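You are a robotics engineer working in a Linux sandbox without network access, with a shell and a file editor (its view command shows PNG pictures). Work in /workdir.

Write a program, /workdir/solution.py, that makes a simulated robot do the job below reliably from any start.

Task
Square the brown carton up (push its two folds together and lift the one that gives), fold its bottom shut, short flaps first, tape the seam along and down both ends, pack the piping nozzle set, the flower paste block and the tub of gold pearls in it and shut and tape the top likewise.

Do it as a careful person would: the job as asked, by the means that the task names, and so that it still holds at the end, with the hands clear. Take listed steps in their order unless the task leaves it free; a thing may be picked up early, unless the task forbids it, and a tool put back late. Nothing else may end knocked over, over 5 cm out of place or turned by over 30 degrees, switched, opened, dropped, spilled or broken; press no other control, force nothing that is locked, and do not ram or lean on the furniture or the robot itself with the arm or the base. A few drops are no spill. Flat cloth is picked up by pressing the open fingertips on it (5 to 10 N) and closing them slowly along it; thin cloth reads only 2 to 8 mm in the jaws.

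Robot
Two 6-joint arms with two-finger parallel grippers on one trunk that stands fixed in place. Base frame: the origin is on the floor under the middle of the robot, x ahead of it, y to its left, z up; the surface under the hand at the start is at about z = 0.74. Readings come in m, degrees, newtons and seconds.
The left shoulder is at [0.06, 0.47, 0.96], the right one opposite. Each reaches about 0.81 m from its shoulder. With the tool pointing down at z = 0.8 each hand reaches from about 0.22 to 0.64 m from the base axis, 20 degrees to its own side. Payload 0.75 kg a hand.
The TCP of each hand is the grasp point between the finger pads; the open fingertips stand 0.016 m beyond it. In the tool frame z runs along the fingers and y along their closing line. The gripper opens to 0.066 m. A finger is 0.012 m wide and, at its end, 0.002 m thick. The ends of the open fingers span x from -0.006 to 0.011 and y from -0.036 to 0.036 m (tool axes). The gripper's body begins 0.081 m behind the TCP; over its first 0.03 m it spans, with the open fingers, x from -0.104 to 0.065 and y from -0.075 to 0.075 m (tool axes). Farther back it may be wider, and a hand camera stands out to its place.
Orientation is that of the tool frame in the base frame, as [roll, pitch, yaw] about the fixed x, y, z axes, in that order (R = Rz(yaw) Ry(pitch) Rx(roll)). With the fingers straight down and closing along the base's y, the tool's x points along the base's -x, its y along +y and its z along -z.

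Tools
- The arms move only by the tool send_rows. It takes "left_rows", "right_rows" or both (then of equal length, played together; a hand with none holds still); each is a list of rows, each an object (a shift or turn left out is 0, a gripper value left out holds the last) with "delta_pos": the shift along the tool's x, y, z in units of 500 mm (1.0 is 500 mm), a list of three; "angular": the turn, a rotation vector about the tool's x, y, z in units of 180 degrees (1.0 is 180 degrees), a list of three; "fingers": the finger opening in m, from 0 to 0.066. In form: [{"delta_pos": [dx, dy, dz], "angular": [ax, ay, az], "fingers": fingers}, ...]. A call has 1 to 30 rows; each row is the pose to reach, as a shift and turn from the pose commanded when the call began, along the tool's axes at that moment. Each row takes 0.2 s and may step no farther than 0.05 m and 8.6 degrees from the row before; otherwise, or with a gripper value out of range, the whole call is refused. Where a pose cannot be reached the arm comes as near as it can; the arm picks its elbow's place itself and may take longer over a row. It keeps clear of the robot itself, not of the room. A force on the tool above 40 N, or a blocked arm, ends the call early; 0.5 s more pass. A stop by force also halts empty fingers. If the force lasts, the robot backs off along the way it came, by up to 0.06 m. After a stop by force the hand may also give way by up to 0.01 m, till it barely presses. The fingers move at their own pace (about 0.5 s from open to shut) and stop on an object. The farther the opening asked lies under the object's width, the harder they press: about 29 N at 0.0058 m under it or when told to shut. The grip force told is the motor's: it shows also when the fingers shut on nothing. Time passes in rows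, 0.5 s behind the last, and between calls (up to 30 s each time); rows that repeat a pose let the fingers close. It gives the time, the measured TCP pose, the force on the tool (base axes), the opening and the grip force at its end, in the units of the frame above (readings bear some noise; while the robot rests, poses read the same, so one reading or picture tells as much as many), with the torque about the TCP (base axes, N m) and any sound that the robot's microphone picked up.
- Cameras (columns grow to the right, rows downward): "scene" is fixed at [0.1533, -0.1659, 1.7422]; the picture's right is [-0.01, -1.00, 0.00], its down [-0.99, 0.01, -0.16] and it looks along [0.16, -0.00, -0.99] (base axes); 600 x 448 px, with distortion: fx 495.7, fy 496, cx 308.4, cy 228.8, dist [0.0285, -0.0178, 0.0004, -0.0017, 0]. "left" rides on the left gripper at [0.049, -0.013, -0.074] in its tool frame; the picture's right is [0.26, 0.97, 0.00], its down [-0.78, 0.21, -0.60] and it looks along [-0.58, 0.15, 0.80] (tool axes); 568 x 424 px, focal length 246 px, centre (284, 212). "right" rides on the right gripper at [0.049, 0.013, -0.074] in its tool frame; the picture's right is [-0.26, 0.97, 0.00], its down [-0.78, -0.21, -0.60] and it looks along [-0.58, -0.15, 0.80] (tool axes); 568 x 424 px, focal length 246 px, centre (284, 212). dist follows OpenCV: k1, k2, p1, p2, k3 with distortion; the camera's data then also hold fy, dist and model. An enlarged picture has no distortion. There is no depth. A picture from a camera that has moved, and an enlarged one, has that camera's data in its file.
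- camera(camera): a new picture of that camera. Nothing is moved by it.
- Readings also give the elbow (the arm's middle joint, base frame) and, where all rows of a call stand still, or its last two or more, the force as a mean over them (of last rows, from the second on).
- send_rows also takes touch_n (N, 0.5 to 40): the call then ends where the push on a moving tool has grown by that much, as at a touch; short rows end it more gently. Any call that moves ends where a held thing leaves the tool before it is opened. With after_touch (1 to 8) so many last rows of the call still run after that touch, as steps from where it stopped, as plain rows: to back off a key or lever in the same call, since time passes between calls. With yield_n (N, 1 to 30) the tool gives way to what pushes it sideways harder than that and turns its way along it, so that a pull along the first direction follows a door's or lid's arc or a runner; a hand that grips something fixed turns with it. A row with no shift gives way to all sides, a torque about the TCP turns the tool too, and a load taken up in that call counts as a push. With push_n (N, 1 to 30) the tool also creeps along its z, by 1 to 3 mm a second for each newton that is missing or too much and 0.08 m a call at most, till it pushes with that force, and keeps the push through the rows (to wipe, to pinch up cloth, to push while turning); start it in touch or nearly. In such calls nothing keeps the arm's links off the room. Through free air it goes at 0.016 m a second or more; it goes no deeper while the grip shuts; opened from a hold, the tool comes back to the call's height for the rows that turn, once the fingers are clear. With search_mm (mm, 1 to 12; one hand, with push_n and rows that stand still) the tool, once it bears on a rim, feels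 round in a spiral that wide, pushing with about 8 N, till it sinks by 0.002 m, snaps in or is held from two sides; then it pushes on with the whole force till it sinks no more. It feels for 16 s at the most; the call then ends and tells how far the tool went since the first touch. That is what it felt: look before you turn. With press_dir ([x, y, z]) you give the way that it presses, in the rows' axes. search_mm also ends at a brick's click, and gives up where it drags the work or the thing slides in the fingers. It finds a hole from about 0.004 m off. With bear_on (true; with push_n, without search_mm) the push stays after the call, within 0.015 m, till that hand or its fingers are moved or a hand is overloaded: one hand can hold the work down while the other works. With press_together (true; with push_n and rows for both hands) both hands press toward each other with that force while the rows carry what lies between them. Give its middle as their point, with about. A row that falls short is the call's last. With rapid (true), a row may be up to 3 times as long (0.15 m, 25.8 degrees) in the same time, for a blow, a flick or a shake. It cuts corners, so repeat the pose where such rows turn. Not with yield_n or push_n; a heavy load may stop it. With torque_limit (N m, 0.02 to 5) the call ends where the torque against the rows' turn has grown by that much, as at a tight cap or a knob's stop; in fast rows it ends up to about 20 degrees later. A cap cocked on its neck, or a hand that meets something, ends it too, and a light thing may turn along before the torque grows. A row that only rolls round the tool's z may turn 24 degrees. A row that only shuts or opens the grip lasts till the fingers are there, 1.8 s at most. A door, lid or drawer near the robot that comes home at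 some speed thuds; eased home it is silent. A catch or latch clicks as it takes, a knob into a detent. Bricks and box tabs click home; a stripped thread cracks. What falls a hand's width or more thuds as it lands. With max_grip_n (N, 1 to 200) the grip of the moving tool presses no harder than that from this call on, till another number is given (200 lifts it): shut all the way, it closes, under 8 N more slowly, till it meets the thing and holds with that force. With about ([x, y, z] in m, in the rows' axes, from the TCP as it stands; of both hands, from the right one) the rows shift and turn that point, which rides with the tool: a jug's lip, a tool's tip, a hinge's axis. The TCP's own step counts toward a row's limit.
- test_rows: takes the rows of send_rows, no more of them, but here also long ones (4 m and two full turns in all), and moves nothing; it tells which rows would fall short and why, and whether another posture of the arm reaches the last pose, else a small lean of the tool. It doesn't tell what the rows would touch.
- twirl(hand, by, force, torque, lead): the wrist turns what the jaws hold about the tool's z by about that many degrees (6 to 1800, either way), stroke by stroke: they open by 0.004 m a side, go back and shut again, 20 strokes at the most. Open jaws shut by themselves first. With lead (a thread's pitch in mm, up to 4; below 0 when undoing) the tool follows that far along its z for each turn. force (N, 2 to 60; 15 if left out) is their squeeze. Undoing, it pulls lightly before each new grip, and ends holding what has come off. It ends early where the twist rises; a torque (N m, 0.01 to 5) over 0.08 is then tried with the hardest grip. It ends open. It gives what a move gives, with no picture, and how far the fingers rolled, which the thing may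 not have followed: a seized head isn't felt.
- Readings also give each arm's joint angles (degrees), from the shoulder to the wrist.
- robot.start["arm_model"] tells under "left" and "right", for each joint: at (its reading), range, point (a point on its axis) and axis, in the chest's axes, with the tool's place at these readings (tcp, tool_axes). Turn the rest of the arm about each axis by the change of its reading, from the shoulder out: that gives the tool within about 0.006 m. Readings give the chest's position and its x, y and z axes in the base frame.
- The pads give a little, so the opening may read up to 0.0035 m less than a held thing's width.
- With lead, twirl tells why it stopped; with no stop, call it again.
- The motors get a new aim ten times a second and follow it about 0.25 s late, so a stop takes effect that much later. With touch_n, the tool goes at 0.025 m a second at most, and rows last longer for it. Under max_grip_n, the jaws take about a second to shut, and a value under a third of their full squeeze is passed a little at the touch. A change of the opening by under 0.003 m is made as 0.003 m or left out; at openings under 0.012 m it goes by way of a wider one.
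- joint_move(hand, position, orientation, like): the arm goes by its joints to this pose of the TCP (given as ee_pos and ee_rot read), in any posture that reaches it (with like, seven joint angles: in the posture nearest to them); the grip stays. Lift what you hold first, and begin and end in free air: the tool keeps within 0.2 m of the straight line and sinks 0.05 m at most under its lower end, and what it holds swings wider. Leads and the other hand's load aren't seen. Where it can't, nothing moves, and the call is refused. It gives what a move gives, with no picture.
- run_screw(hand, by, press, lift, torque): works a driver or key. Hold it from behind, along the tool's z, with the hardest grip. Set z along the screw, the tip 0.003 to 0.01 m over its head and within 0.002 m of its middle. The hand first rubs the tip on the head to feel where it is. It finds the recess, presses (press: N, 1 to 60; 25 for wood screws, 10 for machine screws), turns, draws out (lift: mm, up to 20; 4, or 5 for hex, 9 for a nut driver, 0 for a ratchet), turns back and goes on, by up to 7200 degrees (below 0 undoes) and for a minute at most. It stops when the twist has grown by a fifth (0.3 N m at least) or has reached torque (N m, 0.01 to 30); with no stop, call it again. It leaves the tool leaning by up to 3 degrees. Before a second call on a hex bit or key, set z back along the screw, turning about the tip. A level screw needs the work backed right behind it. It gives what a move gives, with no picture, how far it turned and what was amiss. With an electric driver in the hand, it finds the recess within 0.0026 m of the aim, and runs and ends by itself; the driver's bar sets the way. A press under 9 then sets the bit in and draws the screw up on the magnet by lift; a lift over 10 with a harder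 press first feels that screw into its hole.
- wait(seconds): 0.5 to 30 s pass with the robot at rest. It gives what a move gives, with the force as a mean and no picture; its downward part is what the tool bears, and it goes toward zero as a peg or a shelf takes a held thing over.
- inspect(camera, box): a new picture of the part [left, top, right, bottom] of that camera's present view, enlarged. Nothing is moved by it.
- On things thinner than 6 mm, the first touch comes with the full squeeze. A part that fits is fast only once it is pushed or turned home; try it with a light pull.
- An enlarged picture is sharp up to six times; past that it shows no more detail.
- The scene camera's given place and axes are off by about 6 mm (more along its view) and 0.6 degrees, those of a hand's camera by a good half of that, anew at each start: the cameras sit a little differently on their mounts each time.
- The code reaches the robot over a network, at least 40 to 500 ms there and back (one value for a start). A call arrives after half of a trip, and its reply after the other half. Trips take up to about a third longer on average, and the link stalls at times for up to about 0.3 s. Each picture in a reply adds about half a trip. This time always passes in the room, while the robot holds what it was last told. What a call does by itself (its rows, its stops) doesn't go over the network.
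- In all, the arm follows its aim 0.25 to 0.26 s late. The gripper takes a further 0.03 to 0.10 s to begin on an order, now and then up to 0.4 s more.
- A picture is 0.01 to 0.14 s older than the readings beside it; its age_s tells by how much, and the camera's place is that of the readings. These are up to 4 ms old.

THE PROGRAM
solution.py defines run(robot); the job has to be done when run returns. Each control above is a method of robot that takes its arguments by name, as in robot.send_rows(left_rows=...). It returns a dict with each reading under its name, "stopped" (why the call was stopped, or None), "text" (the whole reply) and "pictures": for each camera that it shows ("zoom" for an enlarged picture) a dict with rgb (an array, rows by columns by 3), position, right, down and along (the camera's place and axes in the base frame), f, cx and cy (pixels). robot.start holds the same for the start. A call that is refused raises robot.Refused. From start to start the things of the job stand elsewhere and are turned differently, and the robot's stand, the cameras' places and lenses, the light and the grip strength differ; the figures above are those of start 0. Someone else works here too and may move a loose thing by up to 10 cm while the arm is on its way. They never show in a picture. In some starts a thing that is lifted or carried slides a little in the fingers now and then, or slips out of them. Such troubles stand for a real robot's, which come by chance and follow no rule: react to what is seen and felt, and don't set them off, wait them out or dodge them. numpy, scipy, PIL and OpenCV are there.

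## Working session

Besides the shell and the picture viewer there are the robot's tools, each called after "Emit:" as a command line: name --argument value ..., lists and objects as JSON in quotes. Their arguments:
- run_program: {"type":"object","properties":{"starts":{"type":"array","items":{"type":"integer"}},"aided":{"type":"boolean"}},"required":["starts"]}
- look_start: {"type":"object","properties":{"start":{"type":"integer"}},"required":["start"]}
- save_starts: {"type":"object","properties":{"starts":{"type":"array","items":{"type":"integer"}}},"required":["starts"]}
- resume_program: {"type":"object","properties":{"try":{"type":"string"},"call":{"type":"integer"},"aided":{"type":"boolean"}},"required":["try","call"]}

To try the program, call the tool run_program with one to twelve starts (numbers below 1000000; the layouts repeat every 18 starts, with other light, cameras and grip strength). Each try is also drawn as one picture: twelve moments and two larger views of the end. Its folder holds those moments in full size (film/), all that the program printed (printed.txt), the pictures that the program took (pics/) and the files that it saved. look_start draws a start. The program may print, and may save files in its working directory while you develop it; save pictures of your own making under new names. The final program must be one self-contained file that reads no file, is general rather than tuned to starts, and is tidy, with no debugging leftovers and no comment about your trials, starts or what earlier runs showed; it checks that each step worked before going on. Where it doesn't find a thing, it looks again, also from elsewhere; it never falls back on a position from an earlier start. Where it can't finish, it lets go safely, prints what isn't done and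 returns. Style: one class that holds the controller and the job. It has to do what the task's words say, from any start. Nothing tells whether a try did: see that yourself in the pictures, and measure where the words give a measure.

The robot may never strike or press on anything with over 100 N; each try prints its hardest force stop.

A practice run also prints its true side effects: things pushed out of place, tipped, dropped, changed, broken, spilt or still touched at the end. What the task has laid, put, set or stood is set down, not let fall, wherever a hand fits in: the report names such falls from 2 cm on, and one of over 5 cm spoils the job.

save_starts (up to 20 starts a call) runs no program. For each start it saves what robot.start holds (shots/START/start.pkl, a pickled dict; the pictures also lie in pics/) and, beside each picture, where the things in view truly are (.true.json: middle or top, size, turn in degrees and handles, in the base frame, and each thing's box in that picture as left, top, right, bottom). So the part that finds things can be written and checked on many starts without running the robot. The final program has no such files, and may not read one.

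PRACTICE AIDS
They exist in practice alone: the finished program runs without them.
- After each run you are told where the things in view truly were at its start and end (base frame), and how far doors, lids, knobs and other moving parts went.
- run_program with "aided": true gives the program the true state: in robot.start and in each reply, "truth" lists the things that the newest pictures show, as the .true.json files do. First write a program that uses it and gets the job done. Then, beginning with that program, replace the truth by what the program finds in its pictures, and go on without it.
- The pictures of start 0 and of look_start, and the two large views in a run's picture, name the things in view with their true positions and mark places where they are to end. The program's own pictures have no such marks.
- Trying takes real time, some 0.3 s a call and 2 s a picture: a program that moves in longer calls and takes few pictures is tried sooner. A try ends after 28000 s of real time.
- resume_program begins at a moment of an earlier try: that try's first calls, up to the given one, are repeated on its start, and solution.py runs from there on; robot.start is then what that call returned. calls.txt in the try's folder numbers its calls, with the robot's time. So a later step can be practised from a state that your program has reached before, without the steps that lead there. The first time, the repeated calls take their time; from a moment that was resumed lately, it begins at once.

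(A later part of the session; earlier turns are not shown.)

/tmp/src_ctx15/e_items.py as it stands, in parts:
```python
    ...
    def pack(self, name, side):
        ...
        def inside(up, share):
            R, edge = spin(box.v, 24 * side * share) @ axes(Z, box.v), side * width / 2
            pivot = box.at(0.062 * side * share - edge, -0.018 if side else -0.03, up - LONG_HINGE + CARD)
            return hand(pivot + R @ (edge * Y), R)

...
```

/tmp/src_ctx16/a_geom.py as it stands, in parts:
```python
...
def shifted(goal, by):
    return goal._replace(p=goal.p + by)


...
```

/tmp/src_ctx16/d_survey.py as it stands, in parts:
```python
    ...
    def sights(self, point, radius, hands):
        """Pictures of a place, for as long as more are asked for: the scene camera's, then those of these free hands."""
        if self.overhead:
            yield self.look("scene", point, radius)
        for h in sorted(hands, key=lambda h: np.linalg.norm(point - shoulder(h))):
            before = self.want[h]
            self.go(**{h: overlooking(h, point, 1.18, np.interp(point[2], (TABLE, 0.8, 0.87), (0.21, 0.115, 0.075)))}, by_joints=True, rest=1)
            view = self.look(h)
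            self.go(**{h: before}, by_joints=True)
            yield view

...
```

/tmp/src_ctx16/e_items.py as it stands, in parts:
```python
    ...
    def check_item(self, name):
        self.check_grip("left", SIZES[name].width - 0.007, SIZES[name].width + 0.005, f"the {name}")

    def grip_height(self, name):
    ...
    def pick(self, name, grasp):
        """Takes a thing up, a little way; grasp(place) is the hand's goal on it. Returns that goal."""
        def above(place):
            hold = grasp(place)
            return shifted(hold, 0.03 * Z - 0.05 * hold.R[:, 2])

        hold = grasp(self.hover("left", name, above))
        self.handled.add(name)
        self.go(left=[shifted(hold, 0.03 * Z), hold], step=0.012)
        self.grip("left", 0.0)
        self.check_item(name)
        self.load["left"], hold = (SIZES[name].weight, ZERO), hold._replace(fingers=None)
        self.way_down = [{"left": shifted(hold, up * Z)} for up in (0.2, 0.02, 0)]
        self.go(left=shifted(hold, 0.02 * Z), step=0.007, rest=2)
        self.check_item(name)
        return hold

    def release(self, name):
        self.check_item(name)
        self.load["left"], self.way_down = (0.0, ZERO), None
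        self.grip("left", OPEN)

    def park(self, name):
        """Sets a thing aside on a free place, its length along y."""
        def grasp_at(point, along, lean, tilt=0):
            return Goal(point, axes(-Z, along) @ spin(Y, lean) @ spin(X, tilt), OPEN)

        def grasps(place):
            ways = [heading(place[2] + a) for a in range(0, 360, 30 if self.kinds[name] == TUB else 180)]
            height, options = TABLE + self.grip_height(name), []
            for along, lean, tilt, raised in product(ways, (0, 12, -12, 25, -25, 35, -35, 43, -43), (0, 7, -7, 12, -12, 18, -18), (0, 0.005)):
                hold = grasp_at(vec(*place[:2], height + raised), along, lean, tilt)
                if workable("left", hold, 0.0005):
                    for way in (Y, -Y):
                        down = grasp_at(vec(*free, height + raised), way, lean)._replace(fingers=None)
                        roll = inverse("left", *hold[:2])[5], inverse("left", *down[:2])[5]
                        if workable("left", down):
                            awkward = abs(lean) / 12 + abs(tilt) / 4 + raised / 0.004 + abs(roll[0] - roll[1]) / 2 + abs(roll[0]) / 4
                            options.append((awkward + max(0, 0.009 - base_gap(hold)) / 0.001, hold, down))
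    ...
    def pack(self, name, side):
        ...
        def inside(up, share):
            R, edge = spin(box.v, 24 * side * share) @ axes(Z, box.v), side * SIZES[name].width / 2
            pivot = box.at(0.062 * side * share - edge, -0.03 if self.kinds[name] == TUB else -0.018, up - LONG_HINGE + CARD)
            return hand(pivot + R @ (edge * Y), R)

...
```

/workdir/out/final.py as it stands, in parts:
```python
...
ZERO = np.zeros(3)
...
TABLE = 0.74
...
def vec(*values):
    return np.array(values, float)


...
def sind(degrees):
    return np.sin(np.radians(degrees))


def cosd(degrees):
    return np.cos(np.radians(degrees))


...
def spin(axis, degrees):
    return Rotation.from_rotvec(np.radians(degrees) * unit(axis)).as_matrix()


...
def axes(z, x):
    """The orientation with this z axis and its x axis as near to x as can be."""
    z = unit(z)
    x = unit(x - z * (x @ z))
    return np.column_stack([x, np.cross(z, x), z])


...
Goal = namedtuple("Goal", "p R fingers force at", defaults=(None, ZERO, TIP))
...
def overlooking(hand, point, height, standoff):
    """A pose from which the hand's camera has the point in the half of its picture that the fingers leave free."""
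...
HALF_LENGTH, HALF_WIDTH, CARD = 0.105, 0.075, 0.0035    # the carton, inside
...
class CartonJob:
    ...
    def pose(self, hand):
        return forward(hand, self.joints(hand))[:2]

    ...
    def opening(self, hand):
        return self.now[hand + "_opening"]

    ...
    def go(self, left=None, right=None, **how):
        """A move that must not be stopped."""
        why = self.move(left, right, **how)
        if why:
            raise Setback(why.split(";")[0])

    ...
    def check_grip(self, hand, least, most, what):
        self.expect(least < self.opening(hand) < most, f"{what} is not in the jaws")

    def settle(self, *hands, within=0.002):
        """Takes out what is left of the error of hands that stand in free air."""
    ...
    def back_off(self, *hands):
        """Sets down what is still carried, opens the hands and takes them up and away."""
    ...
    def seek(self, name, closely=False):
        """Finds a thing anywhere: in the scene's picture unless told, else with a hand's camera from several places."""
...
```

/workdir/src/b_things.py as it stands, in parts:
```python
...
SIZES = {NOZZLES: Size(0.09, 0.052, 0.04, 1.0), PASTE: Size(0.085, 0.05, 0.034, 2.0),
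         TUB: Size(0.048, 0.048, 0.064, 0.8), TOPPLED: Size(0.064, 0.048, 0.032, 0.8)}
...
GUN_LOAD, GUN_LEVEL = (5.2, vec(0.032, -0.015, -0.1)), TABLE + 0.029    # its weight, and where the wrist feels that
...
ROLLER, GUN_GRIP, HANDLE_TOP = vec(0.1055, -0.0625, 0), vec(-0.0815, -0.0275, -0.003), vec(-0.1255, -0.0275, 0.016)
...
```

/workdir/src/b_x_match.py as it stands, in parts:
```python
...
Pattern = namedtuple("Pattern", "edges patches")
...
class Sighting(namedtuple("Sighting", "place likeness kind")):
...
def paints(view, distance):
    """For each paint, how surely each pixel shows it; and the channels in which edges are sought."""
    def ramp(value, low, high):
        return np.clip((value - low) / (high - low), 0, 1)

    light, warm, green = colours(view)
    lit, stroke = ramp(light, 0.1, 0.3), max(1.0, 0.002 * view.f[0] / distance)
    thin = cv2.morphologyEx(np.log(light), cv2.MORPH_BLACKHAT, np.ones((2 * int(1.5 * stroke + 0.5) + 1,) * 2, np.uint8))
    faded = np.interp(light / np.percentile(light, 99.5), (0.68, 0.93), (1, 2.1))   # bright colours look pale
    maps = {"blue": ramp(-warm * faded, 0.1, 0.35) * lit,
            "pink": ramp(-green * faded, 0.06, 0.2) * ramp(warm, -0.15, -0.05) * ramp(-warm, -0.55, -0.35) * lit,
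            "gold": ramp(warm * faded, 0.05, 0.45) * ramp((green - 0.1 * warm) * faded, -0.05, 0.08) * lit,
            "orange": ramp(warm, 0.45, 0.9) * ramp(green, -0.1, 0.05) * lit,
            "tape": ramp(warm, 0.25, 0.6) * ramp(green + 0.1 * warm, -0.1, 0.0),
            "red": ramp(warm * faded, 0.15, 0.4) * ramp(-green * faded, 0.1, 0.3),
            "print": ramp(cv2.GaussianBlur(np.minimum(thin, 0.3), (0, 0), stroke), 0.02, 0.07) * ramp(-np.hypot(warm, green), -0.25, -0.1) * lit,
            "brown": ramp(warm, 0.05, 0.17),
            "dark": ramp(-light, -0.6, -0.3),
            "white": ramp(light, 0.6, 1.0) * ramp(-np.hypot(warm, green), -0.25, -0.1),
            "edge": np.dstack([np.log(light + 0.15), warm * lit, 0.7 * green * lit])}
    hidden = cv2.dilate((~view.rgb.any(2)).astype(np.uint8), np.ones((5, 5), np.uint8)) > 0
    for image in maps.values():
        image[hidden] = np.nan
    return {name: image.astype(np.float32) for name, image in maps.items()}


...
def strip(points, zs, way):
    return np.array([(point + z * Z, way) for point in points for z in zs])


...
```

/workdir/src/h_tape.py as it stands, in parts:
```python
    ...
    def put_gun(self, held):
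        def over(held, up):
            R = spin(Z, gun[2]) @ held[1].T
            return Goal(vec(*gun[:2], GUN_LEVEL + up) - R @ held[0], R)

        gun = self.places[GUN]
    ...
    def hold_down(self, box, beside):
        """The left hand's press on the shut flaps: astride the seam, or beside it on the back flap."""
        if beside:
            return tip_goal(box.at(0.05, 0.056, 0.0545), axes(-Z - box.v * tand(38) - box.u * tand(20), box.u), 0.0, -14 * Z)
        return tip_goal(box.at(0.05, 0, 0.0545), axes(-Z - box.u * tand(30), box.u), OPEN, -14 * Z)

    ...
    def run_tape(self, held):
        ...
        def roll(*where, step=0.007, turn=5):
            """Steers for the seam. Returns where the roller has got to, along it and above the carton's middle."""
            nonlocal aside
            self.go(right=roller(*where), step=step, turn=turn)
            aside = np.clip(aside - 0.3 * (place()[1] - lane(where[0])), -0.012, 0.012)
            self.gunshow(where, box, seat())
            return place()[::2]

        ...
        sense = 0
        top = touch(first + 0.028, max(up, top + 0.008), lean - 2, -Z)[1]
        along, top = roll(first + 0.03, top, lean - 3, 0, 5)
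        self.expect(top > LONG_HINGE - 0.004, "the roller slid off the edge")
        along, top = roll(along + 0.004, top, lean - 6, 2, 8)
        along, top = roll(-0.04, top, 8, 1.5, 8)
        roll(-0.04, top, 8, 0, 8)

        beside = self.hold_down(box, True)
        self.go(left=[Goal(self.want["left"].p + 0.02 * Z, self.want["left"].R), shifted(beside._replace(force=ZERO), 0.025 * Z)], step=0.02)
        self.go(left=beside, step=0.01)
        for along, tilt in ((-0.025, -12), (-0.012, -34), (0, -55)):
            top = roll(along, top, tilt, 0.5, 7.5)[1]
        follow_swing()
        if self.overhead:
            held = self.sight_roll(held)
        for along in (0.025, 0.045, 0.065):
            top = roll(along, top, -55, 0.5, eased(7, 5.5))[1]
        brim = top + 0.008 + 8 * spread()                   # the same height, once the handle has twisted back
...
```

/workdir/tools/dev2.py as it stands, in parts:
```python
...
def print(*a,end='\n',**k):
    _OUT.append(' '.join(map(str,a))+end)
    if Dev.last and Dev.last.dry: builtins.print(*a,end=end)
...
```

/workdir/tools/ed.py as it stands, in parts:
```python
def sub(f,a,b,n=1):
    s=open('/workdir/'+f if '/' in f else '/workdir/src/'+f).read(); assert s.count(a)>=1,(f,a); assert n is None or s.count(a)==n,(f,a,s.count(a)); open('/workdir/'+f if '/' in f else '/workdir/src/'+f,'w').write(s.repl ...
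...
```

```bash
cd /workdir; cat tools/final.py; cat src/f_square.py src/g_flaps.py src/i_turn.py
```

```text
# builds the tidy program: python3 tools/final.py  -> solution.py (and final.py copy in out/)
import glob,re,ast,collections
src=''.join(open(f).read() for f in sorted(glob.glob('/workdir/src/[a-z]_*.py')))
src=re.sub(r'(?m)^ *self\.(mark|show|trace|gunshow|note_\w+)\(.*\n','',src)
for a,b in [(' if "scene" in robot.start.get("pictures", {}) else None',''),('self.scene is None or ','')]:
    assert src.count(a)==1,a; src=src.replace(a,b)
src=re.sub(r'\n{4,}','\n\n\n',src)
t=ast.parse(src); uses=collections.Counter()
for n in ast.walk(t):
    if isinstance(n,ast.Name) and isinstance(n.ctx,ast.Load): uses[n.id]+=1
    if isinstance(n,ast.Attribute) and isinstance(n.ctx,ast.Load): uses[n.attr]+=1
defs=[n.name for n in ast.walk(t) if isinstance(n,(ast.FunctionDef,ast.ClassDef))]+[n.id for n in ast.walk(t) if isinstance(n,ast.Name) and isinstance(n.ctx,ast.Store)]+[n.attr for n in ast.walk(t) if isinstance(n,ast.Attribute) and isinstance(n.ctx,ast.Store)]+[a.asname or a.name for n in ast.walk(t) if isinstance(n,(ast.Import,ast.ImportFrom)) for a in n.names]
print('unused:',sorted({d for d in defs if not uses[d]}-{'_','__init__'}))
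for f in ast.walk(t):
    if isinstance(f,ast.FunctionDef):
        L={n.id for n in ast.walk(f) if isinstance(n,ast.Name) and isinstance(n.ctx,ast.Load)}
        u={n.id for n in ast.walk(f) if isinstance(n,ast.Name) and isinstance(n.ctx,ast.Store)}|{a.arg for a in f.args.args}
        if u-L-{'_','self'}: print('unused in',f.name,u-L-{'_','self'})
own={n.name for n in ast.walk(t) if isinstance(n,ast.FunctionDef)}|{n.attr for n in ast.walk(t) if isinstance(n,ast.Attribute) and isinstance(n.ctx,ast.Store)}
print('unknown self.*:',{n.attr for n in ast.walk(t) if isinstance(n,ast.Attribute) and isinstance(n.value,ast.Name) and n.value.id=='self' and n.attr not in own}-{'_replace','centre','u','flaps','shear'})
print(len(src.split('\n')),'lines; longest',max(map(len,src.split('\n'))),'; over 140:',sum(len(l)>140 for l in src.split('\n')))
open('/workdir/solution.py','w').write(src); open('/workdir/out/final.py','w').write(src)

    # ------------------------------------------------------------ squaring up

    def press_on_flat(self, hand, flat, spot, up=0.0, force=0.0):
        """Shut fingertips on a spot of the flat carton, leaning no more than the arm's reach asks."""
        u = heading(flat[2])
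        point = vec(*flat[:2], TABLE + 0.008 + up) + spot[0] * u + spot[1] * np.cross(u, Z)
        way = outward(hand, point)
        tilt = np.degrees(np.arcsin(np.clip((np.linalg.norm(level(point - shoulder(hand))) - 0.5) / 0.22, 0, 0.67)))
        return tip_goal(point, leaning(-way, tilt, SIDE[hand] * np.cross(way, Z)), 0.0, -force * Z)

    def slide_flat(self, flat, target):
        """Draws the flat carton to the target under the fingertips; with one hand if the other cannot reach it."""
        spots = {}
        for h, along in (("left", 0.07), ("right", -0.18)):
            for across in (0, 0.045, -0.045, 0.09, -0.09):
                if h not in spots and all(workable(h, self.press_on_flat(h, x, (along, across)), reach=0.565) for x in (flat, target)):
                    spots[h] = along, across
        if len(spots) < 2:
            spots, target = {"right": (-0.075, 0.0)}, np.r_[flat[:2] + 0.08 * unit(target[:2] - flat[:2]), flat[2]]

        def presses(x, up, force):
            return {h: self.press_on_flat(h, x, spot, up + level_of[h], force) for h, spot in spots.items()}

        level_of = dict.fromkeys(spots, 0.0)
        self.go(**presses(flat, 0.1, 0), by_joints=True)
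        self.confirm(flat_shape, flat[:3])
        self.go(**presses(flat, 0.025, 0))
        level_of = {h: 0.01 - gone for h, gone in self.feel(-Z, 0.035, **presses(flat, 0.01, 0)).items()}
        start, end = (x[:2] - 0.075 * heading(x[2])[:2] for x in (flat, target))
        way = []
        for k in np.linspace(0, 1, 7):
            turn = flat[2] + (target[2] - flat[2]) * k * k
            way.append(presses(np.r_[start + (end - start) * min(1, 1.5 * k) + 0.075 * heading(turn)[:2], turn], 0, 6))
        self.go_through(way, step=0.012, turn=4)
        self.go_through([presses(target, 0.005, 0), presses(target, 0.1, 0)])

    def square(self, lying):
        """Pushes the two folds together, lifts the right one, and bends the tube on so that it springs back square."""
        u, shear = heading(lying[2]), lying[3]
        v, left_fold = np.cross(u, Z), vec(*lying[:2], TABLE) + HALF_LENGTH * u

        def stop(push, gap=0.004, up=0.0, down=6.0):
            return tip_goal(left_fold + gap * u + up * Z, leaning(u, 42, -v), 0.0, -push * u - down * Z, TIP + 0.002 * Y)

        def lifter(angle, force=ZERO, gap=0.0, up=0.0):
            fold = left_fold + 2 * HALF_WIDTH * (sind(angle) * Z - cosd(angle) * u) - 2 * HALF_LENGTH * u
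            up += np.interp(angle, (15, 70), (height - 2 * HALF_WIDTH * sind(2), -0.007))
            return tip_goal(fold - (CARD * sind(angle) + gap) * u + up * Z, leaning(-u, 13, -v), OPEN, force, TIP - OPEN / 2 * Y)

        def pushing(angle, push, down=3.0):
            diagonal = unit((HALF_LENGTH + HALF_WIDTH * cosd(angle)) * u - HALF_WIDTH * sind(angle) * Z)
            return {"left": stop(push, down=down), "right": lifter(angle, push * diagonal, up=floor)}

        def span():
            return np.linalg.norm(self.tip("left") - self.tip("right"))

        height = next(self.fold_heights)
        self.go(stop(0, 0.014, 0.1, 0), lifter(shear, gap=0.018, up=0.1), by_joints=True)
        self.go(stop(0, 0.014, 0.05, 0), lifter(shear, gap=0.018, up=0.04))
        self.confirm(lambda x: lying_shape(np.r_[x, shear]), lying[:3])
        self.feel(-Z, 0.035, left=stop(0, 0.014, 0.01, 0), **({"right": lifter(2, gap=0.018)} if shear < 8 else {}))
        floor = self.tip("right")[2] - TABLE if shear < 8 else 0.0
        left_fold = level(left_fold + ((self.tip("left") - left_fold) @ u - 0.004) * u) + self.tip("left")[2] * Z
        floor += TABLE - left_fold[2]
        self.go(left=stop(0))
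        raised = 0.0
        for gap in np.arange(0.028, -0.007, -0.0055):
            self.go(right=lifter(shear, gap=gap, up=floor + raised), step=0.006)
            raised += 0.8 * (self.want["right"].p[2] - raised - self.pose("right")[0][2])
            self.note_glide(raised, self.tip("right")[2] - left_fold[2] - floor)
        floor += raised
        if shear < 8:
            self.go(**pushing(shear, 6, 6), step=0.005, firm=True)
            flat = span()
            self.expect(flat > 0.356, "the finger slid over the fold")
            for push in (13, 19):
                self.go_through([pushing(6, 8, 5), pushing(7, push, 5), pushing(14, push), pushing(20, 9), pushing(35, 7)],
                                step=0.008, firm=True)
                self.show(push, flat)
                if span() < flat - 0.009:
                    break
            else:
                self.go(**pushing(shear, 5), step=0.01)
                self.go(stop(0, 0.02, 0.005, 0), lifter(shear, gap=0.015))
                raise Setback("the fold did not give")
        angles = np.linspace(max(45, shear + 8), 102, 7)
        self.go_through([pushing(angle, 4) for angle in angles[:4]], step=0.014, firm=True)
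        # The fingertip may have stayed on top of the fold, into which it must not be forced.
        perch = np.clip(self.pose("right")[0][2] - self.want["right"].p[2] - 0.003, 0, 0.009)
        floor += perch
        self.go_through([pushing(angle, 4) for angle in angles[4:]], step=0.014, firm=True)
        self.show("perch %.1f" % (perch * 1e3), 0)
        self.go(right=lifter(104, u - 4 * Z, up=perch), left=stop(0, down=0), step=0.01)
        self.go(left=[stop(0, 0.03, 0.03, 0), stop(0, 0.12, 0.16, 0)], step=0.02)
        self.go(right=[lifter(angle, 0.5 * u - 4 * Z, up=np.interp(angle, (104, 136), (perch, 0.008))) for angle in (112, 120, 128)]
                + [lifter(136, -6 * Z, up=0.008)], step=0.012)
        self.call("wait", seconds=12)
        self.show("bent", 0)
        self.go(right=[lifter(angle, gap=up / 2, up=up + perch / 2)
                       for angle, up in ((125, 0.006), (110, 0.009), (95, 0.015), (85, 0.04), (85, 0.08))], step=0.015)

    def stand_up(self, lying, box):
        """Pinches the roof's near flap, lets the tube hang from it, and stands it on its far end."""
        u, shear = heading(lying[2]), lying[3]
        v = np.cross(u, Z)
        hinge = vec(*lying[:2], TABLE + 1.5 * CARD) + 2 * HALF_WIDTH * (sind(shear) * Z - cosd(shear) * u) - LONG_HINGE * v + 0.02 * u

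        def hand(point, u, slope, fingers=None):
            return Goal(point, axes((np.cross(u, Z) * sind(slope) - Z * cosd(slope)) * cosd(22) - u * sind(22), u), fingers)

        self.go(left=hand(hinge - 0.11 * v + 0.05 * Z, u, 50, OPEN), by_joints=True)
        self.confirm(lambda x: lying_shape(np.r_[x, shear]), lying[:3])
        self.go(left=[hand(hinge - 0.1 * v + 0.012 * Z, u, 50), hand(hinge - 0.05 * v + 0.004 * Z, u, 50)], step=0.015)
        self.go(left=hand(hinge + 0.055 * (Z * cosd(55) - v * sind(55)), u, 55, 0.0), step=0.008, rest=3)
        self.check_pinch("left")
        down = box.on_flap(BACK, 0, 0.055, 0.02)
        self.go(left=[hand(vec(max(0.31, hinge[0]), hinge[1], 1.0), u, 38), hand(vec(max(0.345, hinge[0] + 0.03), hinge[1], 1.05), u, 20),
                      hand(down + 0.06 * Z, box.u, -8)], step=0.018, turn=5)
        self.go(left=[hand(down + 0.02 * Z, box.u, -8), hand(down - 0.002 * Z, box.u, -4)], step=0.01)
        self.check_pinch("left")
        self.let_go("left")

    def square_up(self):
        """Brings the flat carton within easy reach, opens it, and stands it with its bottom end up."""
        self.rest(*HANDS)
        target = vec(max(0.325, self.depth() - 0.273), max(-0.04, self.places[GUN][1] + 0.37), 90)
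        if self.box is not None:
            box, share = fit_carton(next(self.sights(self.box.centre, 0.22, HANDS)), self.box)
            if share > 0.55:
                self.box = box
                return
        self.tube = self.find_tube(self.tube)
        for _ in range(3):
            if self.tube[3] > 8 or (np.abs(self.tube[:3] - target) < (0.025, 0.025, 8)).all():
                break
            self.slide_flat(self.tube[:3], target)
            self.rest(*HANDS)
            self.tube = np.r_[self.find_flat(target), 2]
        if self.tube[3] < 78:
            self.square(self.tube)
            self.rest(*HANDS)
            self.tube = self.find_tube(self.tube)
            self.expect(self.tube[3] > 72, "the carton does not stay open")
        self.mark("tube")
        self.box = self.spot("folding").folded(BACK, -5)
        self.stand_up(self.tube, self.box)
        self.view_carton("left")

    # ------------------------------------------------------------ the flaps

    def check_pinch(self, hand):
        self.check_grip(hand, 0.0008, 0.012, "the flap")

    def pinch_pose(self, box, pinch, angle, radius=0.056, fingers=None):
        """A hand astride a flap that stands at this angle."""
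        out, side = box.hinge(pinch.flap)[1], box.v if pinch.flap == LEFT else box.u
        R = axes((out * sind(angle) - Z * cosd(angle)) * cosd(pinch.lean) - side * sind(pinch.lean), np.sign(pinch.lean) * side)
        return Goal(box.on_flap(pinch.flap, angle, radius, pinch.along + (radius - 0.056) * tand(pinch.lean)), R, fingers)

    def pinch(self, *pinches):
        def hands(radius, fingers):
            return {pinch.hand: self.pinch_pose(self.box, pinch, self.box.flaps[pinch.flap], radius, fingers) for pinch in pinches}

        self.go(**hands(0.135, 0.062), by_joints=True)
        self.confirm_carton()
        self.go(**hands(0.056, None), step=0.02)
        self.move(**hands(0.056, 0.0), rest=3)
        for pinch in pinches:
            self.check_pinch(pinch.hand)

    def let_go(self, *hands):
        """Opens pinches and draws the hands off the flaps."""
        self.move(**{h: self.want[h]._replace(fingers=0.045) for h in hands}, rest=3)
        self.go(**{h: shifted(self.want[h], -0.075 * self.want[h].R[:, 2]) for h in hands}, step=0.025)

    def view_carton(self, *hands):
        """Takes these hands out of the view, each to its own side of the carton, and finds the carton anew."""
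        self.go(**{h: Goal(vec(0.26 if h == "left" else 0.34, self.box.centre[1] + 0.29 * SIDE[h], 1.07), axes(-Z, -X - SIDE[h] * Y))
                   for h in hands}, by_joints=True)
        self.box = self.find_carton(self.box, hands)
        return self.box

    def start_fold(self):
        """Bends the left short flap in by a pinch, which keeps the limp tube from shearing."""
        box = self.view_carton(*HANDS)
        self.pinch(BEND_LEFT)
        self.go(right=[self.pinch_pose(box, BEND_LEFT, angle) for angle in (15, 30, 45, 55)], step=0.012, turn=5, rest=2)
        self.go(right=[self.pinch_pose(box, BEND_LEFT, angle) for angle in (40, 22)], step=0.015)
        self.let_go("right")
        self.box = box.folded(LEFT, 22)

    def press_flap(self, hand, box, flap, end, finger):
        """Pushes a flap down as fast as it follows, while the other hand keeps the carton in its place.
        finger(angle, off) is the pushing hand's goal. Returns the carton and the angle reached."""
        holder = "left" if hand == "right" else "right"
        (hinge, out), held, angle = box.hinge(flap), self.pose(holder)[0], box.flaps[flap]
        self.go(**{hand: [finger(angle, 0.02), finger(angle, 0.006)]}, step=0.015)
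        angles, stance, brace = [], self.want[holder], ZERO
        while True:
            drift, lead = level(self.pose(holder)[0] - held), self.want[hand].p - self.pose(hand)[0]
            arm = self.tip(hand) - hinge - drift
            radius = max(0.01, np.hypot(arm @ out, arm[2]))
            angles.append(90 + wrap(np.degrees(np.arctan2(-arm @ out, arm[2]) + np.arcsin(0.0045 / radius)) - 90))
            self.trace(angles[-1], radius, drift @ out, lead)
            stalled = np.linalg.norm(lead) > 0.02 and angles[-1] < max(angles[:-2], default=-90) + 4
            if angles[-1] > end - 1 or stalled or np.linalg.norm(self.now[hand + "_contact_force"]) > 30 or len(angles) > 20:
                return box._replace(centre=box.centre + drift), angles[-1]
            aim, pace = min(angles[-1] + 16, end + 3), np.clip(angles[-1] - angles[-2:][0], 0, 16)
            fade = max(0, cosd(angles[-1] + pace) / cosd(angles[-1])) if 25 < angles[-1] < 80 else 1
            lead, brace = lead - (1 - fade) * level(lead), fade * (brace - 0.5 * drift)
            self.go(**{hand: shifted(finger(aim, 0.0045), 0.5 * drift + lead * min(1.0, 0.045 / (np.linalg.norm(lead) + 1e-9))),
                       holder: shifted(stance, brace)}, step=0.012)

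    def fold_short(self, flap):
        """While the other hand holds a long flap, pokes a short flap well past shut, so that it stays down."""
        hand, holder = ("left", "right") if flap == LEFT else ("right", "left")
        box = self.view_carton(hand)
        s, out, holding = -SIDE[hand], box.hinge(flap)[1], self.want[holder]

        def poke(angle, off):
            radius, along, tilt, lean = (np.interp(angle, (30, 75, 115, 150), column) for column in (
                (0.06, 0.058, 0.048, 0.043), (0.048, 0.04, 0.025, 0.025), (18, 20, 10, -3), (32, 18, 14, 14)))
            R = axes(-Z - out * tand(tilt) + s * box.v * tand(lean), -s * box.v)
            return tip_goal(box.on_flap(flap, angle, radius, s * along, off), R, 0.0)

        self.go(**{hand: shifted(poke(box.flaps[flap], 0.03), 0.04 * Z)}, by_joints=True)
        angle = self.press_flap(hand, box, flap, 152, poke)[1]
        self.box = box.folded(flap, max(0.0, 0.62 * angle - 4))
        self.expect(angle > 120, "a short flap does not go in")
        self.call("wait", seconds=15)
        self.go(**{hand: [poke(angle - 30, 0.0045), poke(80, 0.006), shifted(poke(80, 0.006), 0.08 * Z)], holder: holding}, step=0.02)
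        self.check_pinch(holder)

    def fold_long(self):
        """The right hand pushes the front flap down and holds it, the left the back flap; it stays astride the seam."""
        def pusher(flap, R, radii, alongs):
            """The finger draws back as the flap goes down, so that the other one passes outside the wall."""
            finger = TIP + 0.0335 * Y * np.sign(R[:, 1] @ box.v)
            return lambda angle, off: tip_goal(
                box.on_flap(flap, angle, np.interp(angle, (35, 60), radii), np.interp(angle, (35, 80), alongs), off), R, OPEN, at=finger)

        box, holding = self.view_carton("right"), self.want["left"]
        if box.centre[2] == ON_BOTTOM:
            # The contents keep the short flaps from being bent well past shut, so a fingertip holds the left one down.
            astride = tip_goal(box.at(0.065, HALF_WIDTH + CARD - 0.0105, 0.049), leaning(box.u, 33, box.u), 0.025)
            self.grip("left", astride.fingers)
            self.go(left=[shifted(astride, 0.03 * Z), astride], step=0.01)
        front = pusher(FRONT, axes(-Z + box.v * tand(17) + box.u * tand(12), box.u), (0.06, 0.05), (0.025, -0.02))
        self.go(right=shifted(front(box.flaps[FRONT], 0.03), 0.05 * Z), by_joints=True)
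        box, angle = self.press_flap("right", box, FRONT, 90, front)
        self.box = box.folded(FRONT, max(0.0, 0.6 * angle - 9))
        self.expect(angle > 80, "the front flap does not go down")
        # A firm press keeps the carton from turning while the back flap is pushed.
        firm = self.want["right"]._replace(p=level(self.want["right"].p) + self.pose("right")[0][2] * Z + 0.008 * box.v, force=-14 * Z)
        self.go(holding._replace(fingers=OPEN), firm, step=0.015, rest=2)
        self.show("firm", 0)
        box, angle = self.press_flap("left", box, BACK, 90, pusher(BACK, axes(-Z - box.u * tand(30), box.u), (0.052, 0.047), (0.05, 0.05)))
        self.box = self.box._replace(centre=box.centre)
        self.expect(angle > 80, "the back flap does not go down")
        self.go(right=[shifted(Goal(*self.pose("right")), by) for by in (0.05 * Z - 0.01 * box.v, 0.12 * (Z - box.u) - 0.05 * box.v)])
        self.box = box._replace(flaps=(90,) * 4)

    def press_shut(self):
        """Brings the left hand down astride the seam, on long flaps that have been folded before."""
        hold = self.hold_down(self.box, False)
        self.go(left=shifted(hold._replace(force=ZERO), 0.08 * Z), by_joints=True)
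        self.go(left=[shifted(hold._replace(force=ZERO), 0.015 * Z), hold], step=0.01, rest=1)
        self.expect(self.pose("left")[0][2] < hold.p[2] + 0.012, "the long flaps do not go down")
        self.box = self.box._replace(flaps=(90,) * 4)

    def shut(self):
        """Folds the upper flaps in, the short ones first; the left hand stays on them."""
        self.view_carton(*HANDS)
        if min(self.box.flaps) > 40:
            return self.press_shut()
        if self.box.flaps[LEFT] < 70:
            if not self.box.near(self.spot("folding"), 0.035, 14):
                self.carry_open(self.spot("folding"), HOLDS, (0,))
                self.view_carton(*HANDS)
            self.pinch(HOLD_FRONT)
            self.fold_short(LEFT)
            self.view_carton("left")
            self.pinch(HOLD_BACK)
        elif self.box.flaps[FRONT] < 20:
            self.pinch(*HOLDS)
        else:
            self.pinch(HOLD_BACK)
        if self.box.flaps[FRONT] < 20:
            self.carry_pinched(self.spot("closing"), HOLDS, (0,))
            self.let_go("right")
        if self.box.flaps[RIGHT] < 70:
            self.fold_short(RIGHT)
        self.fold_long()
        self.view_carton("right")
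        self.go(left=self.hold_down(self.box, False)._replace(p=self.pose("left")[0]), step=0.01)

    # ------------------------------------------------------------ moving the carton

    def on_walls(self, box, height, gap=0.002, force=0.0, tilts=(0, 0), roll=0, fingers=None, swing=0):
        """Both hands' fingertips at this height on the middles of the long walls."""
        return {h: tip_goal(level(box.centre) + height * Z + s * (HALF_WIDTH + CARD + gap) * box.v,
                            spin(Z, swing) @ axes(-s * box.v * cosd(tilt) - Z * sind(tilt), spin(box.v, roll) @ box.u),
                            fingers, -s * force * box.v)
                for (h, s), tilt in zip(SIDE.items(), tilts)}

    def check_between(self):
        span = np.linalg.norm(self.tip("left") - self.tip("right"))
        self.note_span(span)
        self.expect(span > 0.135, "the carton is not between the hands")

    def carry(self, to):
        """Takes the shut carton between the fingertips and sets it down elsewhere."""
        def hands(box, up, gap, force=0.0):
            return self.on_walls(box._replace(centre=box.at(0.012 + gap / 2, 0, 0)), box.centre[2] + up, gap, force, (42, 58),
                                 fingers=0.0, swing=np.clip(159 - bearing(box.u) % 360, 7, 32))

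        box = self.box
        self.go(**hands(box, 0.1, 0.06), by_joints=True)
        self.confirm_carton()
        self.go_through([hands(box, 0.033, 0.04), hands(box, 0.033, 0.012)])
        self.go(**hands(box, 0.033, 0.002, 7), step=0.006)
        self.box = to._replace(flaps=box.flaps)
        self.go_through([hands(box, 0.048, 0.002, 7), hands(to, 0.048, 0.002, 7), hands(to, 0.031, 0.002, 7)], step=0.012, turn=4)
        self.go_through([hands(to, 0.031, 0.002), hands(to, 0.033, 0.04), hands(to, 0.06, 0.09)], step=0.015)

    def turn_over(self):
        """Lifts the carton between the fingertips, rolls it end over end and stands it on its bottom."""
        box = self.view_carton(*HANDS)
        if box.centre[2] == ON_BOTTOM:
            return
        grasp, aloft, spot = TABLE + 0.1, TABLE + 0.178, self.spot("turning")
        landed = TABLE + (ON_FLAPS - grasp) + (ON_BOTTOM - TABLE)
        for _ in range(2):
            if box.near(spot, 0.025, 12):
                break
            self.carry(spot)
            box = self.view_carton(*HANDS)
        self.go(**self.on_walls(box, grasp + 0.01, 0.035, fingers=0.03), step=0.02)
        self.confirm_carton()
        self.go(**self.on_walls(box, grasp, 0.012), step=0.02)
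        self.settle(*HANDS)
        self.go(**self.on_walls(box, grasp, force=8), step=0.006)
        self.check_between()
        self.go(**self.on_walls(box, aloft, force=8), step=0.015)
        self.check_between()
        self.go_through([self.on_walls(box, aloft, force=8, roll=roll) for roll in range(10, 181, 10)], turn=5)
        self.check_between()
        self.box = Carton(level(box.centre) + ON_BOTTOM * Z, box.u)
        self.go(**self.on_walls(box, landed + 0.02, 0.005, 8, (15, 15), 180), step=0.015)
        self.go(**self.on_walls(box, landed - 0.004, 0.005, 8, (15, 15), 180), step=0.006)
        self.go_through([self.on_walls(box, height, gap, 0, (tilt, tilt), 180) for height, gap, tilt in (
            (landed - 0.002, 0.006, 15), (landed + 0.005, 0.04, 20), (landed + 0.15, 0.08, 35))], step=0.018)
        self.view_carton(*HANDS)

    def carry_pinched(self, to, pinches, angles):
        """Bends the pinched long flaps through these angles and carries the open carton by them."""
        def hands(box, angle, up=0.0):
            return {pinch.hand: shifted(self.pinch_pose(box, pinch, angle), up * Z) for pinch in pinches}

        box = self.box
        self.go_through([hands(box, angle) for angle in angles], step=0.012, turn=5)
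        self.box = to._replace(flaps=box.flaps).folded(FRONT, 0.45 * angles[-1]).folded(BACK, 0.45 * angles[-1])
        self.go_through([hands(box, angles[-1], 0.014), hands(to, angles[-1], 0.014), hands(to, angles[-1])], step=0.014, turn=4)
        for h in HANDS:
            self.check_pinch(h)

    def carry_open(self, to, pinches, angles):
        self.view_carton(*HANDS)
        self.pinch(*pinches)
        self.carry_pinched(to, pinches, angles)
        self.let_go(*HANDS)
```

```bash
cd /workdir; python3 - <<'E'
exec(open('/workdir/tools/ed.py').read())
sub('e_items.py','''        self.check_grip("left", SIZES[name].width - 0.007, SIZES[name].width + 0.005, f"the {name}")
''','''        """A packet that has slipped may lie on its side, and is then taken by its height."""
        size = SIZES[name]
        self.check_grip("left", min(size.width, size.height) - 0.007, size.width + 0.005, f"the {name}")
''')
sub('e_items.py','''side * SIZES[name].width / 2''','''side * width / 2''')
sub('e_items.py','''        self.check_item(name)
        way_in = [shifted(inside(0.2, 0), 0.01 * box.v), inside(0.12, 0), inside(0.07, 0.1), inside(0.035, 0.65), inside(0.012, 1)]
        self.go(left=way_in[0], step=0.025, rest=1)
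        self.settle("left")
        self.go(left=way_in[1:], step=0.012, turn=4, rest=1)
        self.go(left=inside(-0.001, 1), step=0.005)
        self.release(name)
        self.go(left=way_in[::-1], step=0.018)
''','''        self.check_item(name)
        width = self.opening("left") + 0.001
        way_in = [shifted(inside(0.2, 0), 0.01 * box.v), inside(0.12, 0), inside(0.07, 0.1), inside(0.035, 0.65), inside(0.012, 1)]
        try:
            self.go(left=way_in[0], step=0.025, rest=1)
            self.settle("left")
            self.go(left=way_in[1:], step=0.012, turn=4, rest=1)
            self.go(left=inside(-0.001, 1), step=0.005)
            self.release(name)
        except Setback:
            if not self.fell_in(name):
                raise
            print(f"pack: the {name} has slipped into the carton")
        else:
            self.go(left=way_in[::-1], step=0.018)

    def fell_in(self, name):
        """Whether a thing has slipped out of the jaws over the carton, and is nowhere on the table."""
        place = (self.pose("left")[0] - self.box.centre) @ np.c_[self.box.u, self.box.v]
        if self.opening("left") > 0.02 or (np.abs(place) > (HALF_LENGTH, HALF_WIDTH)).any():
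            return False
        self.back_off("left")
        try:
            self.seek(name)
        except Setback:
            return True
        return False
''')
E
python3 tools/final.py; awk 'length>140{print FILENAME": "FNR": "length}' src/*.py | tr '\n' ' '; cat src/a_geom.py | sed -n 1,60p; cat src/z_run.py
```

```text
unused: []
unknown self.*: {'kind'}
2133 lines; longest 151 ; over 140: 8
src/b_things.py: 117: 141 src/b_x_match.py: 50: 143 src/b_x_match.py: 126: 145 src/b_x_match.py: 240: 151 src/b_x_match.py: 241: 149 src/c_ctrl.py: 12: 144 src/d_survey.py: 10: 142 src/e_items.py: 42: 142 src/h_tape.py: 191: 141 src/h_tape.py: 238: 148 """Square up a flat carton, tape its bottom, pack three things into it and tape its top."""
from collections import namedtuple
from itertools import cycle, product

import cv2
import numpy as np
from scipy.optimize import least_squares
from scipy.spatial.transform import Rotation

X, Y, Z = np.eye(3)
ZERO = np.zeros(3)
HANDS = ("left", "right")
SIDE = {"left": 1, "right": -1}
TABLE = 0.74
TABLE_MIDDLE = np.array([0.39, -0.15])


# ---------------------------------------------------------------- geometry

def vec(*values):
    return np.array(values, float)


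def unit(a):
    return np.asarray(a, float) / np.linalg.norm(a)


def level(a):
    """The horizontal part of a vector."""
    return a * vec(1, 1, 0)


def sind(degrees):
    return np.sin(np.radians(degrees))


def cosd(degrees):
    return np.cos(np.radians(degrees))


def tand(degrees):
    return np.tan(np.radians(degrees))


def heading(degrees):
    return vec(cosd(degrees), sind(degrees), 0)


def bearing(a):
    return np.degrees(np.arctan2(a[1], a[0]))


def wrap(degrees, period=360):
    return (degrees + period / 2) % period - period / 2


def spin(axis, degrees):
    return Rotation.from_rotvec(np.radians(degrees) * unit(axis)).as_matrix()




def run(robot):
    CartonJob(robot).run()
```

```bash
cd /workdir; awk 'length>140{print FILENAME":"FNR": "$0}' src/*.py; sed -n 1,40p tools/dry2.py
```

```text
src/b_things.py:117:     return Goal(vec(*gun[:2], GUN_LEVEL) + R @ GUN_GRIP, R @ (axes(-Z, -X) if slant is None else axes(vec(sind(slant), 0, -cosd(slant)), X)))
src/b_x_match.py:50:     return Pattern(np.vstack(sides) @ lean, [("brown", 1.0, drawings @ lean), ("brown", -1.0, margins @ lean), ("white", 0.3, margins @ lean)])
src/b_x_match.py:126:             "print": ramp(cv2.GaussianBlur(np.minimum(thin, 0.3), (0, 0), stroke), 0.02, 0.07) * ramp(-np.hypot(warm, green), -0.25, -0.1) * lit,
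src/b_x_match.py:240:     return Pattern(np.vstack([strip([*roll, *run, *roller], (-0.024, 0.026), Z), strip(run, (-0.03,), Z), strip(handle, (-0.016, 0.018), Z), *ends]), [
src/b_x_match.py:241:         ("gold", 0.6, strip(roll[2:], across, front)), ("gold", 0.3, strip(roller, across, front)), ("gold", -0.3, strip(roll[2:], (0.032,), front)),
src/c_ctrl.py:12:         self.overhead = self.scene is None or unit(self.scene.p - vec(0.35, -0.05, 0.8))[2] > sind(60)   # else only the hands' cameras are used
src/d_survey.py:10:             self.go(**{h: overlooking(h, point, 1.18, np.interp(point[2], (TABLE, 0.8, 0.87), (0.21, 0.115, 0.075)))}, by_joints=True, rest=1)
src/e_items.py:42:             for along, lean, tilt, raised in product(ways, (0, 12, -12, 25, -25, 35, -35, 43, -43), (0, 7, -7, 12, -12, 18, -18), (0, 0.005)):
src/h_tape.py:191:         self.go(left=[Goal(self.want["left"].p + 0.02 * Z, self.want["left"].R), shifted(beside._replace(force=ZERO), 0.025 * Z)], step=0.02)
src/h_tape.py:238:             self.note_tape(hand, tape_contrast(view, np.array(seam), box.v), tape_contrast(view, end[0] - np.outer(np.arange(8) * 0.008, Z), box.v))
"""dry run of solution.py (new core). usage: dry2.py runs/X callno [v] | dry2.py start N [v]"""
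import sys,pickle,runpy,numpy as np,os,json,glob
sys.path.insert(0,'/workdir/tools')
from body import *
from scipy.spatial.transform import Rotation as Rot
QLO=np.radians([-175,-104,2,-172,-105,-172]); QHI=np.radians([175,70,178,172,126,172])
G=runpy.run_path('/workdir/solution.py'); ST=G.get('STATE'); n=int(sys.argv[2]); fk,ik=G['forward'],G['inverse']
if sys.argv[1]=='start':
    last={k:v for k,v in pickle.load(open(f'/workdir/shots/{n}/start.pkl','rb')).items() if k!='pictures'}
    last['truth']=[t for f in glob.glob(f'/workdir/shots/{n}/pics/*.true.json') for t in json.load(open(f))['things']]; n=0
else:
    log=[l for l in pickle.load(open(sys.argv[1]+'/log.pkl','rb')) if l[1] not in('camera','inspect')]; last=([l for l in log if l[0]<=n] or log[:1])[-1][3]
LF=next((t for t in (list(ST['truth'].values()) if ST else last.get('truth',[])) if t['name']=='carton leaflet'),None)
os.makedirs('/tmp/dry',exist_ok=True); os.chdir('/tmp/dry')
PICS=pickle.load(open(f'/workdir/shots/{sys.argv[2] if sys.argv[1]=="start" else 0}/start.pkl','rb'))['pictures']
class F:
    class Refused(Exception): pass
    def __init__(s):
        s.d=dict(last); s.d['truth']=list(ST['truth'].values()) if ST else last.get('truth',[])
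        s.c={h:((ST.get('cmd') or ST['sent'])[h] if ST and ST["n"]==n else (np.array(last[h+'_ee_pos']),Rot.from_euler('xyz',last[h+'_ee_rot'],degrees=True).as_matrix())) for h in('left','right')}
        s.q={h:np.radians(np.delete(last[h+'_joint angles'],2)) for h in s.c}; s.k=n; s.t=0; s.start=s.out()
    def out(s):
        for h in s.c:
            s.d[h+'_ee_pos']=list(s.c[h][0]); s.d[h+'_ee_rot']=list(Rot.from_matrix(s.c[h][1]).as_euler('xyz',degrees=True)); s.d[h+'_joint angles']=list(np.insert(np.degrees(s.q[h]),2,0))
        c=dict(rgb=np.zeros((448,600,3),np.uint8),position=np.array([.15,-.16,1.74]),right=np.array([0,-1.,0]),down=np.array([-.99,0,-.16]),along=np.array([.16,0,-.99]),f=495,cx=300,cy=224)
        return dict(s.d,clock=s.t,stopped=None,text='',pictures=dict(PICS,zoom=PICS['scene']))
    def send_rows(s,**kw):
        s.k+=1; S=dict(s.c); N=max(len(kw.get(h+'_rows') or []) for h in s.c); bad={}
        def note(k,v): bad[k]=min(bad.get(k,1e9),v)
        assert N<=30
        for i in range(N):
            for h in s.c:
                if not kw.get(h+'_rows'): continue
                r=kw[h+'_rows'][i]; p0,R0=S[h]
                p=p0+R0@np.array(r.get('delta_pos',[0,0,0]))*.5; R=R0@Rot.from_rotvec(np.array(r.get('angular',[0,0,0]))*np.pi).as_matrix()
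                assert np.linalg.norm(p-s.c[h][0])<=.05 and np.degrees(Rot.from_matrix(R.T@s.c[h][1]).magnitude())<=8.6
                s.c[h]=(p,R); q=ik(h,p,R,s.q[h])
                if 'fingers' in r: s.d[h+'_opening']=r['fingers']
                if q[2]<np.radians(46): note(h[0]+' q3',np.degrees(q[2]))
                if abs(q[4])<np.radians(10): note(h[0]+' q5',abs(np.degrees(q[4])))
```

```bash
cd /workdir; python3 - <<'E'
exec(open('/workdir/tools/ed.py').read())
sub('b_things.py','''    R = spin(Z, gun[2])
    return Goal(vec(*gun[:2], GUN_LEVEL) + R @ GUN_GRIP, R @ (axes(-Z, -X) if slant is None else axes(vec(sind(slant), 0, -cosd(slant)), X)))
''','''    R, hand = spin(Z, gun[2]), axes(-Z, -X) if slant is None else axes(vec(sind(slant), 0, -cosd(slant)), X)
    return Goal(vec(*gun[:2], GUN_LEVEL) + R @ GUN_GRIP, R @ hand)
''')
sub('b_x_match.py','''    return Pattern(np.vstack(sides) @ lean, [("brown", 1.0, drawings @ lean), ("brown", -1.0, margins @ lean), ("white", 0.3, margins @ lean)])
''','''    return Pattern(np.vstack(sides) @ lean, [
        ("brown", 1.0, drawings @ lean), ("brown", -1.0, margins @ lean), ("white", 0.3, margins @ lean)])
''')
sub('b_x_match.py','''0.02, 0.07) * ramp(-np.hypot(warm, green), -0.25, -0.1) * lit,''','''0.02, 0.07) * grey * lit,''')
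sub('b_x_match.py','''ramp(light, 0.6, 1.0) * ramp(-np.hypot(warm, green), -0.25, -0.1),''','''ramp(light, 0.6, 1.0) * grey,''')
sub('b_x_match.py','''    lit, stroke = ramp(light, 0.1, 0.3), max(''','''    lit, grey, stroke = ramp(light, 0.1, 0.3), ramp(-np.hypot(warm, green), -0.25, -0.1), max(''')
sub('b_x_match.py','''    return Pattern(np.vstack([strip([*roll, *run, *roller], (-0.024, 0.026), Z), strip(run, (-0.03,), Z), strip(handle, (-0.016, 0.018), Z), *ends]), [
        ("gold", 0.6, strip(roll[2:], across, front)), ("gold", 0.3, strip(roller, across, front)), ("gold", -0.3, strip(roll[2:], (0.032,), front)),
''','''    sides = [strip([*roll, *run, *roller], (-0.024, 0.026), Z), strip(run, (-0.03,), Z), strip(handle, (-0.016, 0.018), Z)]
    return Pattern(np.vstack(sides + ends), [
        ("gold", 0.6, strip(roll[2:], across, front)), ("gold", 0.3, strip(roller, across, front)),
        ("gold", -0.3, strip(roll[2:], (0.032,), front)),
''')
sub('d_survey.py','''            before = self.want[h]
            self.go(**{h: overlooking(h, point, 1.18, np.interp(point[2], (TABLE, 0.8, 0.87), (0.21, 0.115, 0.075)))}, by_joints=True, rest=1)
''','''            before, standoff = self.want[h], np.interp(point[2], (TABLE, 0.8, 0.87), (0.21, 0.115, 0.075))
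            self.go(**{h: overlooking(h, point, 1.18, standoff)}, by_joints=True, rest=1)
''')
sub('e_items.py','''            for along, lean, tilt, raised in product(ways, (0, 12, -12, 25, -25, 35, -35, 43, -43), (0, 7, -7, 12, -12, 18, -18), (0, 0.005)):
''','''            leans, tilts = (0, 12, -12, 25, -25, 35, -35, 43, -43), (0, 7, -7, 12, -12, 18, -18)
            for along, lean, tilt, raised in product(ways, leans, tilts, (0, 0.005)):
''')
sub('h_tape.py','''        beside = self.hold_down(box, True)
        self.go(left=[Goal(self.want["left"].p + 0.02 * Z, self.want["left"].R), shifted(beside._replace(force=ZERO), 0.025 * Z)], step=0.02)
''','''        astride, beside = self.want["left"], self.hold_down(box, True)
        self.go(left=[Goal(astride.p + 0.02 * Z, astride.R), shifted(beside._replace(force=ZERO), 0.025 * Z)], step=0.02)
''')
E
python3 tools/mk2.py x/all.py; tools/d.sh 0 12; SIDEWAYS=1 tools/d.sh 13 8; python3 tools/final.py; cp -r src /tmp/src_ctx17a; cp solution.py out/final_A.py; python3 -c "import runpy; runpy.run_path('/workdir/solution.py')"
```

```text
== 0: stand_up l plate 10@82; fold_short arms 15@328
== 12: pick l plate 9@19; grip l plate 9@20; stand_up l plate 10@82; fold_short arms 15@328
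== 13: fold_short arms 14@403
== 8: pick l plate 6@29; grip l plate 6@30; stand_up l plate 10@92; fold_short arms 15@408
unused: []
unknown self.*: {'kind'}
2137 lines; longest 140 ; over 140: 0
```

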